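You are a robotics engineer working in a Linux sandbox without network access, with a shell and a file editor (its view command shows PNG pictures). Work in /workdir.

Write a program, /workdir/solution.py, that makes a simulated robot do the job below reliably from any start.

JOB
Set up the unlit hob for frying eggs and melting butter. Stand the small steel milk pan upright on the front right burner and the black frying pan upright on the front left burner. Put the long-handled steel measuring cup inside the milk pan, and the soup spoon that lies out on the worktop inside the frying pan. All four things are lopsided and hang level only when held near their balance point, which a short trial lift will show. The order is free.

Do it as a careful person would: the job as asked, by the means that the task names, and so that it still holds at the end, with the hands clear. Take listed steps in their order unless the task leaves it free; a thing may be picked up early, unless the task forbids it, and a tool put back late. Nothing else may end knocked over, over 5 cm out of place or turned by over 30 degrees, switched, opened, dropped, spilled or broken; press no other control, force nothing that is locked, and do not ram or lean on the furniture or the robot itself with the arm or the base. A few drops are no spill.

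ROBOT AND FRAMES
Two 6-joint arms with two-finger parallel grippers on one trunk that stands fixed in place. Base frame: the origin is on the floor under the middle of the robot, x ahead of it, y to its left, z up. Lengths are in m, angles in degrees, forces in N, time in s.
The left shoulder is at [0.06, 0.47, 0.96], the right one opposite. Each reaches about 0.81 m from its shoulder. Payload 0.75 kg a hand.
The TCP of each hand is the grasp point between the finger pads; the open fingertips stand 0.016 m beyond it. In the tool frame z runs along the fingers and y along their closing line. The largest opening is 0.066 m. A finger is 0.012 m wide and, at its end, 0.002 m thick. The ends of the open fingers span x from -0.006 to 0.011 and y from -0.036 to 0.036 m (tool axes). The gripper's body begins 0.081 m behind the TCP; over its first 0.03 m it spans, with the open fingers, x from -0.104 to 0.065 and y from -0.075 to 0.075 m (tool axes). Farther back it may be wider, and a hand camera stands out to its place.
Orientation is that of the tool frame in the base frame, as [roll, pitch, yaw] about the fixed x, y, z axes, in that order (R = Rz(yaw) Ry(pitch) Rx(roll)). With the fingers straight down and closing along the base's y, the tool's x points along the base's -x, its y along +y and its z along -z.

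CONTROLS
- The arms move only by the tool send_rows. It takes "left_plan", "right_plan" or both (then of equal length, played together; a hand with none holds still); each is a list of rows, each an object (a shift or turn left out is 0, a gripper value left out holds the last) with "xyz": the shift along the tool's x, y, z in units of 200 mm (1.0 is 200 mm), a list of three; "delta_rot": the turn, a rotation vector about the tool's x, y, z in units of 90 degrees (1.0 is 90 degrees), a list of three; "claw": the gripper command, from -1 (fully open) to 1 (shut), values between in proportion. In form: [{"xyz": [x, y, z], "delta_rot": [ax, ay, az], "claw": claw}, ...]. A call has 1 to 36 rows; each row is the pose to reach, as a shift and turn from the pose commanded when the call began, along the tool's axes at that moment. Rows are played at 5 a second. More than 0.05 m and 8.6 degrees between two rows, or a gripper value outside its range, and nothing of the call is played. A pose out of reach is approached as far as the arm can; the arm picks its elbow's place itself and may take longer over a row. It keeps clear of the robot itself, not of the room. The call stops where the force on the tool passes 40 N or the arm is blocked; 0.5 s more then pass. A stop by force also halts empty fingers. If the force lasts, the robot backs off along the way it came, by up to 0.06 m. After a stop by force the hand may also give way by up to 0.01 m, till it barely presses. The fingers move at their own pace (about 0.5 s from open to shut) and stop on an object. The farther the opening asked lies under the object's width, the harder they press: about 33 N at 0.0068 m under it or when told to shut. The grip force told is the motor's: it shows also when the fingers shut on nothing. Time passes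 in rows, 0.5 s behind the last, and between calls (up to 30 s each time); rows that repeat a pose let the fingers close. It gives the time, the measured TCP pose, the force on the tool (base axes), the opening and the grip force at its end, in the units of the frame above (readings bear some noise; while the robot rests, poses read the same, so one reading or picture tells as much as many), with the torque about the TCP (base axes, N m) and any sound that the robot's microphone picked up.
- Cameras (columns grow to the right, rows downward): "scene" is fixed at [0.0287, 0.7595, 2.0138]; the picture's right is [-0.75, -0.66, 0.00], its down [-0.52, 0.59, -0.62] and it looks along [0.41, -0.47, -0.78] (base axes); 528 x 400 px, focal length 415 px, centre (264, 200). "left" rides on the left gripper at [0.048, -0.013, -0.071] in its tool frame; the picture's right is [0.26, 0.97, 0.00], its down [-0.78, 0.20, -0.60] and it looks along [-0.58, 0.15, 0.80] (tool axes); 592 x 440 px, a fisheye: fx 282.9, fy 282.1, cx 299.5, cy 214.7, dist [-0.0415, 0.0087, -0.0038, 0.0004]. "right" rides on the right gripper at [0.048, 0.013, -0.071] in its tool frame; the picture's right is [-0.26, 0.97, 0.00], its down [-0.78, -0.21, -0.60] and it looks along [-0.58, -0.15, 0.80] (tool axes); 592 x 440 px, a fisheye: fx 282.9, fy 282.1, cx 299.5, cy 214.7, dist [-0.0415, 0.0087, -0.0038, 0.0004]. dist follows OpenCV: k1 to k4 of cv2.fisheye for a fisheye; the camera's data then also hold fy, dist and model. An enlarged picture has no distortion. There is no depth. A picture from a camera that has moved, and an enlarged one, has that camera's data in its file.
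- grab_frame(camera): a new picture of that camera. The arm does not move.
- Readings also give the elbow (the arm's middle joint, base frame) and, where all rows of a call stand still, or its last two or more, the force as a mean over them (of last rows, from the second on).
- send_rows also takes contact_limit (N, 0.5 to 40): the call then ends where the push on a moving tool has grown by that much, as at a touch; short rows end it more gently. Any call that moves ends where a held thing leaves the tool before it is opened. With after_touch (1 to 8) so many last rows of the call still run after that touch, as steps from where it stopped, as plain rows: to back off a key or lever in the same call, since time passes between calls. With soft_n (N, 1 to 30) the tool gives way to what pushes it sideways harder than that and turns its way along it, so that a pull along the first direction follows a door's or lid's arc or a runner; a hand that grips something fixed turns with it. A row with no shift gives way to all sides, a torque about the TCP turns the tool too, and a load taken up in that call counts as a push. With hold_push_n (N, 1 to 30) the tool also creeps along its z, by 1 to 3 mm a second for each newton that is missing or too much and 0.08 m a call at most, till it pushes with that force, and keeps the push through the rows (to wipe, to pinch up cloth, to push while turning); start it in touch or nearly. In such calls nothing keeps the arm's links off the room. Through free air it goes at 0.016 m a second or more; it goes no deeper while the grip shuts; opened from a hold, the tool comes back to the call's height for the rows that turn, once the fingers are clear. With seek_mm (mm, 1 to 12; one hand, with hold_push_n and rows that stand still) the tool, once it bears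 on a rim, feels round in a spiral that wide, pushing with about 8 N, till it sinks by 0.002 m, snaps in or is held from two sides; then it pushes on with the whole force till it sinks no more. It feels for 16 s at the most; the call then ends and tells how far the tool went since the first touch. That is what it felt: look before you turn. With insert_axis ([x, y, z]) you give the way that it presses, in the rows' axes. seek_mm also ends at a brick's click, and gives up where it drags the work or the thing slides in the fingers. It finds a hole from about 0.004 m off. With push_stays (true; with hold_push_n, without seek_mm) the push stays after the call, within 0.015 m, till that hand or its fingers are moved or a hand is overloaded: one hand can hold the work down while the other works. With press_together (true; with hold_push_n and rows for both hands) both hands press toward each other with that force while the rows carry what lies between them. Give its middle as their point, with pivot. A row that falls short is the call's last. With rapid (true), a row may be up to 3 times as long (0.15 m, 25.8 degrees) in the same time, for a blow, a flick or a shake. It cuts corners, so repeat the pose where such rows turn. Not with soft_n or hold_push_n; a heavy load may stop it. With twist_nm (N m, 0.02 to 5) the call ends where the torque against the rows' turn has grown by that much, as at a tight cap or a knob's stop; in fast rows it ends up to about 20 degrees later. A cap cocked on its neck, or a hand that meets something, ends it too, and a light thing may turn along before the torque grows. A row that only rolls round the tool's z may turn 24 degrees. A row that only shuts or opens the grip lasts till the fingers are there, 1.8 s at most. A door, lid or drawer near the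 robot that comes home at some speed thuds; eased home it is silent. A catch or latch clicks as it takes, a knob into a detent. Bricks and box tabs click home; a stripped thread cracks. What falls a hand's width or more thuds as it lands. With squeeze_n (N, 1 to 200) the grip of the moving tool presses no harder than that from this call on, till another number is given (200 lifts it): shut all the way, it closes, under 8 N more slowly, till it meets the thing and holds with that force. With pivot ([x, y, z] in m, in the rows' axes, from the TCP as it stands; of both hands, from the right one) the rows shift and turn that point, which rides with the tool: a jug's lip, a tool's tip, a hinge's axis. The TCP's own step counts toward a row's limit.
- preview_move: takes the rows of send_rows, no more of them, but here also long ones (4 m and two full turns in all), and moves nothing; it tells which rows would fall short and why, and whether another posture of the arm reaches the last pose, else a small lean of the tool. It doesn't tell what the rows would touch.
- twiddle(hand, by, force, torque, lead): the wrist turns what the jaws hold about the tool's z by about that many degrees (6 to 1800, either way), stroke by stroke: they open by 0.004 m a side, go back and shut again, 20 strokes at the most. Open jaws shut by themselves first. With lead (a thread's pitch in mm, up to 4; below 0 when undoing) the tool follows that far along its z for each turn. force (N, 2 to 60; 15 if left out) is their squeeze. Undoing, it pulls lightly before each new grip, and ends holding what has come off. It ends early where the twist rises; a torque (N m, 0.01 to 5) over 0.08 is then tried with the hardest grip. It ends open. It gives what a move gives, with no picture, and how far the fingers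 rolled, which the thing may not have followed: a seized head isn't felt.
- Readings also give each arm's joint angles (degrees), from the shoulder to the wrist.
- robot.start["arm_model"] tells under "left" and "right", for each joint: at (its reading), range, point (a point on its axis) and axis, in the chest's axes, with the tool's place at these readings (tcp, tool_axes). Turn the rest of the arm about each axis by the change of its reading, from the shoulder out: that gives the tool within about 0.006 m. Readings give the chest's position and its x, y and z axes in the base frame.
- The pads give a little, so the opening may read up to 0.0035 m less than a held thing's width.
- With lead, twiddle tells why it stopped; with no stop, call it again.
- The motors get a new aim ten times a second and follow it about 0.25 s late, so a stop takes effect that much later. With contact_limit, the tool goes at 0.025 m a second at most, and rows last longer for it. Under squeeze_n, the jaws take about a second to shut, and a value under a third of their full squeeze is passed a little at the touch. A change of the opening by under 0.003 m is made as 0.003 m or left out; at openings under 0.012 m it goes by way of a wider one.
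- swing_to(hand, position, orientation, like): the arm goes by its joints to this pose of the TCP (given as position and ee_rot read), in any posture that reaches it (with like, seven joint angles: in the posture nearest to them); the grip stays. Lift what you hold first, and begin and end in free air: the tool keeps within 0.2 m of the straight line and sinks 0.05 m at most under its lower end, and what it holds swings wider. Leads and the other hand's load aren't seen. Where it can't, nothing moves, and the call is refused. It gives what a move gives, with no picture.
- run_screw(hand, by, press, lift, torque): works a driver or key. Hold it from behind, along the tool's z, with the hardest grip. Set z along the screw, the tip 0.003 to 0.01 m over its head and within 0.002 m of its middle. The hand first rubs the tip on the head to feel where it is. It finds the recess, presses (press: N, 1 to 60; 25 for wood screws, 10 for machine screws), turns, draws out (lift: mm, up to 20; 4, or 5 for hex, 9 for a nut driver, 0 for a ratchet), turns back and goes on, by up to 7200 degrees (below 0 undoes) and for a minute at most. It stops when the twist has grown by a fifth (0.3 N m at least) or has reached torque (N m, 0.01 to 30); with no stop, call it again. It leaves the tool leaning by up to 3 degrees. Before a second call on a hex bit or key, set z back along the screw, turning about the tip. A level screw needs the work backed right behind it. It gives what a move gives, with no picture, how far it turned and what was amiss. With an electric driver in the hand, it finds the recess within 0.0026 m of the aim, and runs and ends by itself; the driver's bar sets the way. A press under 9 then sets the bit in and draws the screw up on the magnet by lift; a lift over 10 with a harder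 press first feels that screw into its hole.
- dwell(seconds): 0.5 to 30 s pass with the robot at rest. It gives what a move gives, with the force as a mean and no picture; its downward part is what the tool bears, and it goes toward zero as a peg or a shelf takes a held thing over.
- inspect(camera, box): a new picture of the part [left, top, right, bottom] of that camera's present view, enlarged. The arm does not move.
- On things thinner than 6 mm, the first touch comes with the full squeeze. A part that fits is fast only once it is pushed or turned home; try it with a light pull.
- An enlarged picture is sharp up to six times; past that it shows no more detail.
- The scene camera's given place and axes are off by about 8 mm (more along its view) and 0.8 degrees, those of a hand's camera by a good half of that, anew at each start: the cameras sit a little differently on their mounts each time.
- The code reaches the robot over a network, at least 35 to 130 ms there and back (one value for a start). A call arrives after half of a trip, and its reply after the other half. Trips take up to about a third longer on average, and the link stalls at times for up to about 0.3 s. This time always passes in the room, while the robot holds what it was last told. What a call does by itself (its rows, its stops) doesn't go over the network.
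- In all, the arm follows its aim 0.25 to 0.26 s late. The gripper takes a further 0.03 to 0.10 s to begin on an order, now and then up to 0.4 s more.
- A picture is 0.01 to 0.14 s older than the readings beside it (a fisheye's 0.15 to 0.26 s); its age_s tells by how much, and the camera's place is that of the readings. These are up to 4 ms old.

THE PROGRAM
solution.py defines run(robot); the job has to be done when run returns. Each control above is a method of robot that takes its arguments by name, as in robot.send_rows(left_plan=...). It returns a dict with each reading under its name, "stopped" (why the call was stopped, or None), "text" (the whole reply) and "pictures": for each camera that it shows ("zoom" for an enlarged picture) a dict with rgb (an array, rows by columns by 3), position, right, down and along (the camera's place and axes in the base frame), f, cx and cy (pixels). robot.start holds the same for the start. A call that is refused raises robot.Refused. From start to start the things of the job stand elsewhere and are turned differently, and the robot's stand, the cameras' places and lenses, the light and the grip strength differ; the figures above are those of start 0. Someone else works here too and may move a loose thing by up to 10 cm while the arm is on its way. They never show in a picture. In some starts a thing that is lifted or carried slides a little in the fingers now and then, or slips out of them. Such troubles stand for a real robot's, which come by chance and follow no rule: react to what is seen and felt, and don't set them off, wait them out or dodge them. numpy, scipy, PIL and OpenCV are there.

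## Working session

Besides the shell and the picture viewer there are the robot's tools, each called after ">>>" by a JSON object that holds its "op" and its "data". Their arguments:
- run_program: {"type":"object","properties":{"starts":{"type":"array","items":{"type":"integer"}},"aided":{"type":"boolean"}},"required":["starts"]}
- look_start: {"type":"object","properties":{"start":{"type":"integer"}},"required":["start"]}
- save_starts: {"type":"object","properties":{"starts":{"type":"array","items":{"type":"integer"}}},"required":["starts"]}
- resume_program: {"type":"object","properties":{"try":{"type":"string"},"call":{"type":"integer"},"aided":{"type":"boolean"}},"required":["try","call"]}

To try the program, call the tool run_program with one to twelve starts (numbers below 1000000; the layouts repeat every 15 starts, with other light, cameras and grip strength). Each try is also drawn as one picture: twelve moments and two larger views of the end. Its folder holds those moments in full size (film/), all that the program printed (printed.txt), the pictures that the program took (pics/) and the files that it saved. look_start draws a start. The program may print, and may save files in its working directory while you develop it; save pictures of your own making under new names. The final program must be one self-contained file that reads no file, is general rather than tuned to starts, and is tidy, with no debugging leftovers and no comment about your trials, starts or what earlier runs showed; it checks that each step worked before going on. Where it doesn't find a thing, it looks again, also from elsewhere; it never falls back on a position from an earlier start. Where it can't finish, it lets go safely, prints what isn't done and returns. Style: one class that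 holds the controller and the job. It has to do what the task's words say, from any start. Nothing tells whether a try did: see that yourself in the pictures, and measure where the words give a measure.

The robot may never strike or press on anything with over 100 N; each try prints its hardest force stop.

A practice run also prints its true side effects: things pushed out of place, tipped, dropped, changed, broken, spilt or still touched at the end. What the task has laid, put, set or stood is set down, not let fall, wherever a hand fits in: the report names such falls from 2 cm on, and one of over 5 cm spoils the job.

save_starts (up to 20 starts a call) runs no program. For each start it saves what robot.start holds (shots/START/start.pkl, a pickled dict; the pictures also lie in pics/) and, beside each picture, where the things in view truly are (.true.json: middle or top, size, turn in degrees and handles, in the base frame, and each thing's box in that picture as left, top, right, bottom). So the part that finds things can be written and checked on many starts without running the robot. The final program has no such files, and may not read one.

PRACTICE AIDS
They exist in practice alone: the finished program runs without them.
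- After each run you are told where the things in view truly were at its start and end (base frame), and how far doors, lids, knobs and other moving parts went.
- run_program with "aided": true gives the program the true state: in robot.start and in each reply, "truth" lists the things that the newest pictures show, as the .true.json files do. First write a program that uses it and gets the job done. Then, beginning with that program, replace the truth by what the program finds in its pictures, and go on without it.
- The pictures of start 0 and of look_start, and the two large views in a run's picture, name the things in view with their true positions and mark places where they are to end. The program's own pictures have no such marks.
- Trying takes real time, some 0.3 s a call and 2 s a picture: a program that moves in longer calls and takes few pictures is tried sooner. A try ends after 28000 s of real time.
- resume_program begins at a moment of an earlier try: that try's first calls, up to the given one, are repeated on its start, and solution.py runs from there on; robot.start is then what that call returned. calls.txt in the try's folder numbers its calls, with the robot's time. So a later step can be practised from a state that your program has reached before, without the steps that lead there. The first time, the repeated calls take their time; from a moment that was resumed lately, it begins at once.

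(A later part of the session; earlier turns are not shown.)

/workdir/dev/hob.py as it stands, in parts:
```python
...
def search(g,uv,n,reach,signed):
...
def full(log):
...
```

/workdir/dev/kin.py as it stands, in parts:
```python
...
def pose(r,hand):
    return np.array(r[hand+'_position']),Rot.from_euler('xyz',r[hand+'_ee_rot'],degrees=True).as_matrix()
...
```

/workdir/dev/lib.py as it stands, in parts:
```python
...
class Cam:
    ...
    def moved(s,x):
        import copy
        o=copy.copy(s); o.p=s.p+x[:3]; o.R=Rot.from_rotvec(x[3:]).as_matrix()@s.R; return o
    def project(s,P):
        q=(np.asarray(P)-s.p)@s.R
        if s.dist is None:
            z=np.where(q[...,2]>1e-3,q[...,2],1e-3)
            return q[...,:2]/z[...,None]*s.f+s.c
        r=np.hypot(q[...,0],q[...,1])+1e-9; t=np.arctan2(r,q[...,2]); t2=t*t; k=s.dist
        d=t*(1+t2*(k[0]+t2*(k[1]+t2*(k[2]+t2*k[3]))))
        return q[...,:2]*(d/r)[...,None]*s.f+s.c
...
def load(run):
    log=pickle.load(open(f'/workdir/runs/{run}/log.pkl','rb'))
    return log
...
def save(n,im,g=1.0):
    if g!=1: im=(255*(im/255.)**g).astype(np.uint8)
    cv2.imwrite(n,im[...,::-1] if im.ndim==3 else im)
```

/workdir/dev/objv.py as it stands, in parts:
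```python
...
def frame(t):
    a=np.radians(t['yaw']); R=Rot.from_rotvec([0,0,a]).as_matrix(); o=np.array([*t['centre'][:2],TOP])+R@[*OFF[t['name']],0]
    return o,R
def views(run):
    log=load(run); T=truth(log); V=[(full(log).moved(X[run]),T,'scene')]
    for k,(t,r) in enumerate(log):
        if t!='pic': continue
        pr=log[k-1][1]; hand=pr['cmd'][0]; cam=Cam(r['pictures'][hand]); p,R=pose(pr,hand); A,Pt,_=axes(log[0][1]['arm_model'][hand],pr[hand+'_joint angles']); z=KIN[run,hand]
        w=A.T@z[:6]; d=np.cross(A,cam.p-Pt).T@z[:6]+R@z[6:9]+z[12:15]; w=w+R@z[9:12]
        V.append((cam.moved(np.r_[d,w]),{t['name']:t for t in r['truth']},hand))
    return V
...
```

View /tmp/b.png

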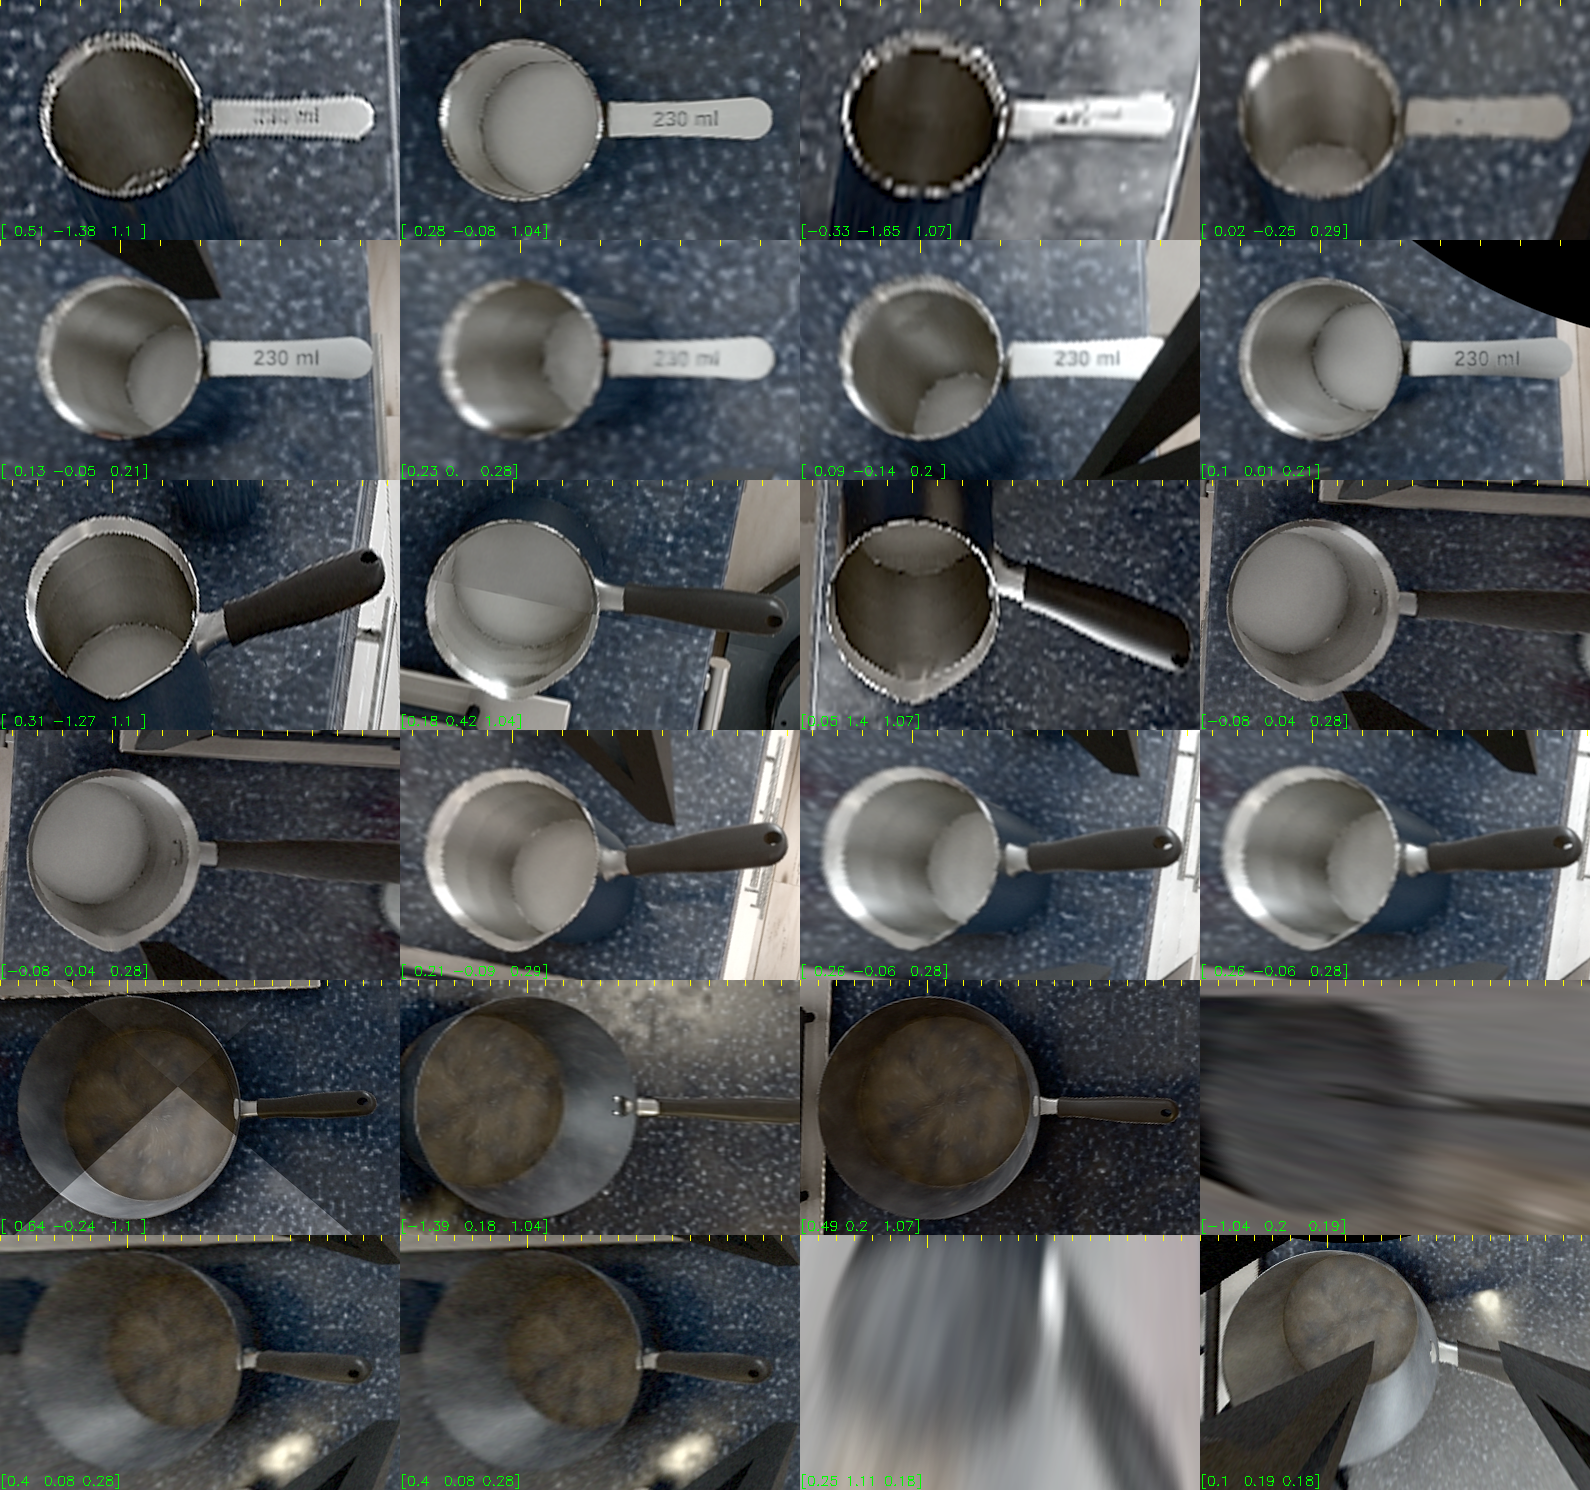

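```bash
cd /workdir/dev; cat > shape.py <<'E'
from objv import *
from hob import search
import sys
# rings: (cx,R,z); handle stations: x,z,half width,half thickness
INIT={'frying pan':([(0,0.1225,0.048),(0,0.095,0.003)],[(0.145,0.048,0.010,0.007),(0.19,0.056,0.012,0.008),(0.23,0.063,0.014,0.008),(0.265,0.068,0.014,0.007)]),
'milk pan':([(0,0.069,0.071),(0,0.060,0.003)],[(0.09,0.06,0.010,0.007),(0.13,0.071,0.012,0.008),(0.17,0.083,0.014,0.008),(0.205,0.09,0.014,0.007)]),
'measuring cup':([(0,0.039,0.051),(0,0.035,0.002)],[(0.047,0.05,0.009,0.001),(0.08,0.05,0.0092,0.001),(0.115,0.05,0.0105,0.001)]),
'soup spoon':([(0.065,0.023,0.013)],[(0.037,0.013,0.003,0.001),(0.015,0.016,0.003,0.001),(-0.02,0.011,0.0043,0.001),(-0.05,0.005,0.0055,0.001),(-0.083,0.002,0.006,0.001)])}
def wire(rings,st):
    P=[];T=[];A=[];B=[];S=[]
    for k,(cx,R,z) in enumerate(rings):
        a=np.linspace(0,2*np.pi,60,endpoint=False); P.append(np.c_[cx+R*np.cos(a),R*np.sin(a),0*a+z]); T.append(np.c_[-np.sin(a),np.cos(a),0*a]); A.append(0*a);B.append(0*a);S.append(0*a)
    st=np.array(st)
    for a,b in zip(st[:-1],st[1:]):
        q=np.linspace(a,b,7)[:-1]; t=np.array([b[0]-a[0],0,b[1]-a[1]]); t/=np.linalg.norm(t)
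        for s in(-1,1):
            P.append(np.c_[q[:,0],0*q[:,0],q[:,1]]);T.append(np.tile(t,(6,1)));A.append(q[:,2]);B.append(q[:,3]);S.append(np.full(6,s))
    return np.vstack(P),np.vstack(T),np.concatenate(A),np.concatenate(B),np.concatenate(S)
def sil(cam,o,R,W):
    P,T,A,B,S=W; e=R.T@(cam.p-o); side=np.cross(T,P-e); side/=np.linalg.norm(side,axis=1,keepdims=True)
    r=np.sqrt((A*side[:,1])**2+B**2*(1-side[:,1]**2)); Q=o+(P+side*(r*S)[:,None])@R.T
    uv=cam.project(Q); t=cam.project(Q+1e-4*T@R.T)-uv; t/=np.linalg.norm(t,axis=1,keepdims=True)
    return uv,np.stack([-t[:,1],t[:,0]],1)
def fingermask(cam,p,R,w):
    m=np.zeros(cam.rgb.shape[:2],np.uint8)
    for s in(-1,1):
        V=np.array([(x,s*(w/2+y),z) for z,xs,ys in((0.018,(-0.004,0.011),(-0.002,0.004)),(-0.03,(-0.012,0.016),(-0.002,0.028)),(-0.045,(-0.014,0.02),(-0.002,0.042)),(-0.085,(-0.02,0.022),(-0.002,0.045))) for x in xs for y in ys])
        for k in range(3):
            Q=V[4*k:4*k+8]; 
            for t in np.linspace(0,1,5)[:-1]:
                q=np.vstack([Q[:4]*(1-t)+Q[4:]*t,Q[:4]*(.75-t)+Q[4:]*(t+.25)]); uv=cam.project(p+q@R.T)
                cv2.fillConvexPoly(m,cv2.convexHull(uv.astype(np.int32)),1)
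    return m
if __name__=='__main__':
  VV=[v for run in X for v in views(run)]
  masks={}
  log=load('003_start0'); out=[]
  for hand in('left','right'):
    k=[k for k,(t,r) in enumerate(log) if t=='pic' and hand in r['pictures']][0]
    cam=Cam(log[k][1]['pictures'][hand]); p,R=pose(log[k-1][1],hand); masks[hand]=cv2.dilate(fingermask(cam,p,R,0.066),np.ones((15,15)))
    for tag in('pic','halfpic','shutpic'):
        k=[k for k,(t,r) in enumerate(log) if t==tag and hand in r['pictures']][-1]; z=KIN['003_start0',hand]
        cam=Cam(log[k][1]['pictures'][hand]); p,R=pose(log[k-1][1],hand); m=fingermask(cam.moved(np.r_[R@z[6:9],R@z[9:12]]),p,R,log[k-1][1][hand+'_grip_width'])
        im=cam.rgb.copy(); cv2.drawContours(im,cv2.findContours(m,cv2.RETR_LIST,cv2.CHAIN_APPROX_NONE)[0],-1,(0,255,0)); out.append(im)
  save('/tmp/a.png',cv2.resize(np.vstack([np.hstack(out[:3]),np.hstack(out[3:])]),None,fx=.8,fy=.8,interpolation=cv2.INTER_AREA),0.7)
  for name,(rings,st) in INIT.items():
    V=[]
    for c,T,h in VV:
        if name not in T: continue
        o,R=frame(T[name])
        if h!='scene' and np.linalg.norm(c.p-o)>0.42: continue
        V.append((c,o,R,h,cv2.GaussianBlur(np.log(c.rgb.astype(np.float32).mean(2)+12),(0,0),0.7)))
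    rings=np.array(rings);st=np.array(st); nr=len(rings)
    def un(z):
        s=st.copy(); s[:,1:]=z[3*nr:].reshape(-1,3); return z[:3*nr].reshape(-1,3),s
    z=z0=np.r_[rings.ravel(),st[:,1:].ravel()]
    for reach in(6,4,3,3,2,2):
        W=wire(*un(z)); obs=[]
        for c,o,R,h,g in V:
            uv,n=sil(c,o,R,W); q,w=search(g,uv,n,reach,np.zeros(len(uv),bool)); ok=(w>0.04)&(uv[:,0]>3)&(uv[:,1]>3)&(uv[:,0]<g.shape[1]-3)&(uv[:,1]<g.shape[0]-3)
            if h!='scene': ok&=ndi.map_coordinates(masks[h],[uv[:,1],uv[:,0]],order=0)==0
            obs.append((q,n,ok))
        def res(z):
            W=wire(*un(z)); return np.concatenate([((sil(c,o,R,W)[0]-q)*n).sum(1)[ok] for (c,o,R,h,g),(q,n,ok) in zip(V,obs)]+[(z-z0)/0.01])
        r=least_squares(res,z,loss='cauchy',f_scale=1,x_scale=0.001); z=r.x
    a,b=un(z); print(name,len(V),np.median(np.abs(r.fun))); print(np.round(a*1000,1).tolist()); print(np.round(b*1000,1).tolist())
E
python3 shape.py
```

```text
frying pan 36 0.662232022710998
[[0.3, 122.7, 43.1], [0.5, 97.1, 4.1]]
[[145.0, 42.2, 9.8, 6.7], [190.0, 51.7, 11.7, 1.2], [230.0, 58.1, 13.3, 10.7], [265.0, 66.2, 12.9, 9.7]]
milk pan 40 0.7796231902275579
[[-0.5, 69.4, 71.3], [-0.8, 65.1, 2.6]]
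[[90.0, 56.2, 11.3, 9.1], [130.0, 67.7, 12.1, 10.7], [170.0, 79.2, 15.4, 12.6], [205.0, 90.7, 13.9, 13.1]]
measuring cup 31 0.6420146223028593
[[1.2, 40.4, 52.0], [1.2, 35.8, 1.5]]
[[47.0, 51.3, 8.8, -0.7], [80.0, 51.4, 8.7, 0.5], [115.0, 51.6, 10.5, 0.3]]
soup spoon 31 0.5953039891132675
[[64.5, 23.3, 14.5]]
[[37.0, 16.1, 3.6, -1.9], [15.0, 17.4, 3.0, 1.4], [-20.0, 10.2, 4.4, 0.5], [-50.0, 3.6, 5.5, 3.4], [-83.0, 0.9, 6.4, 2.9]]
```

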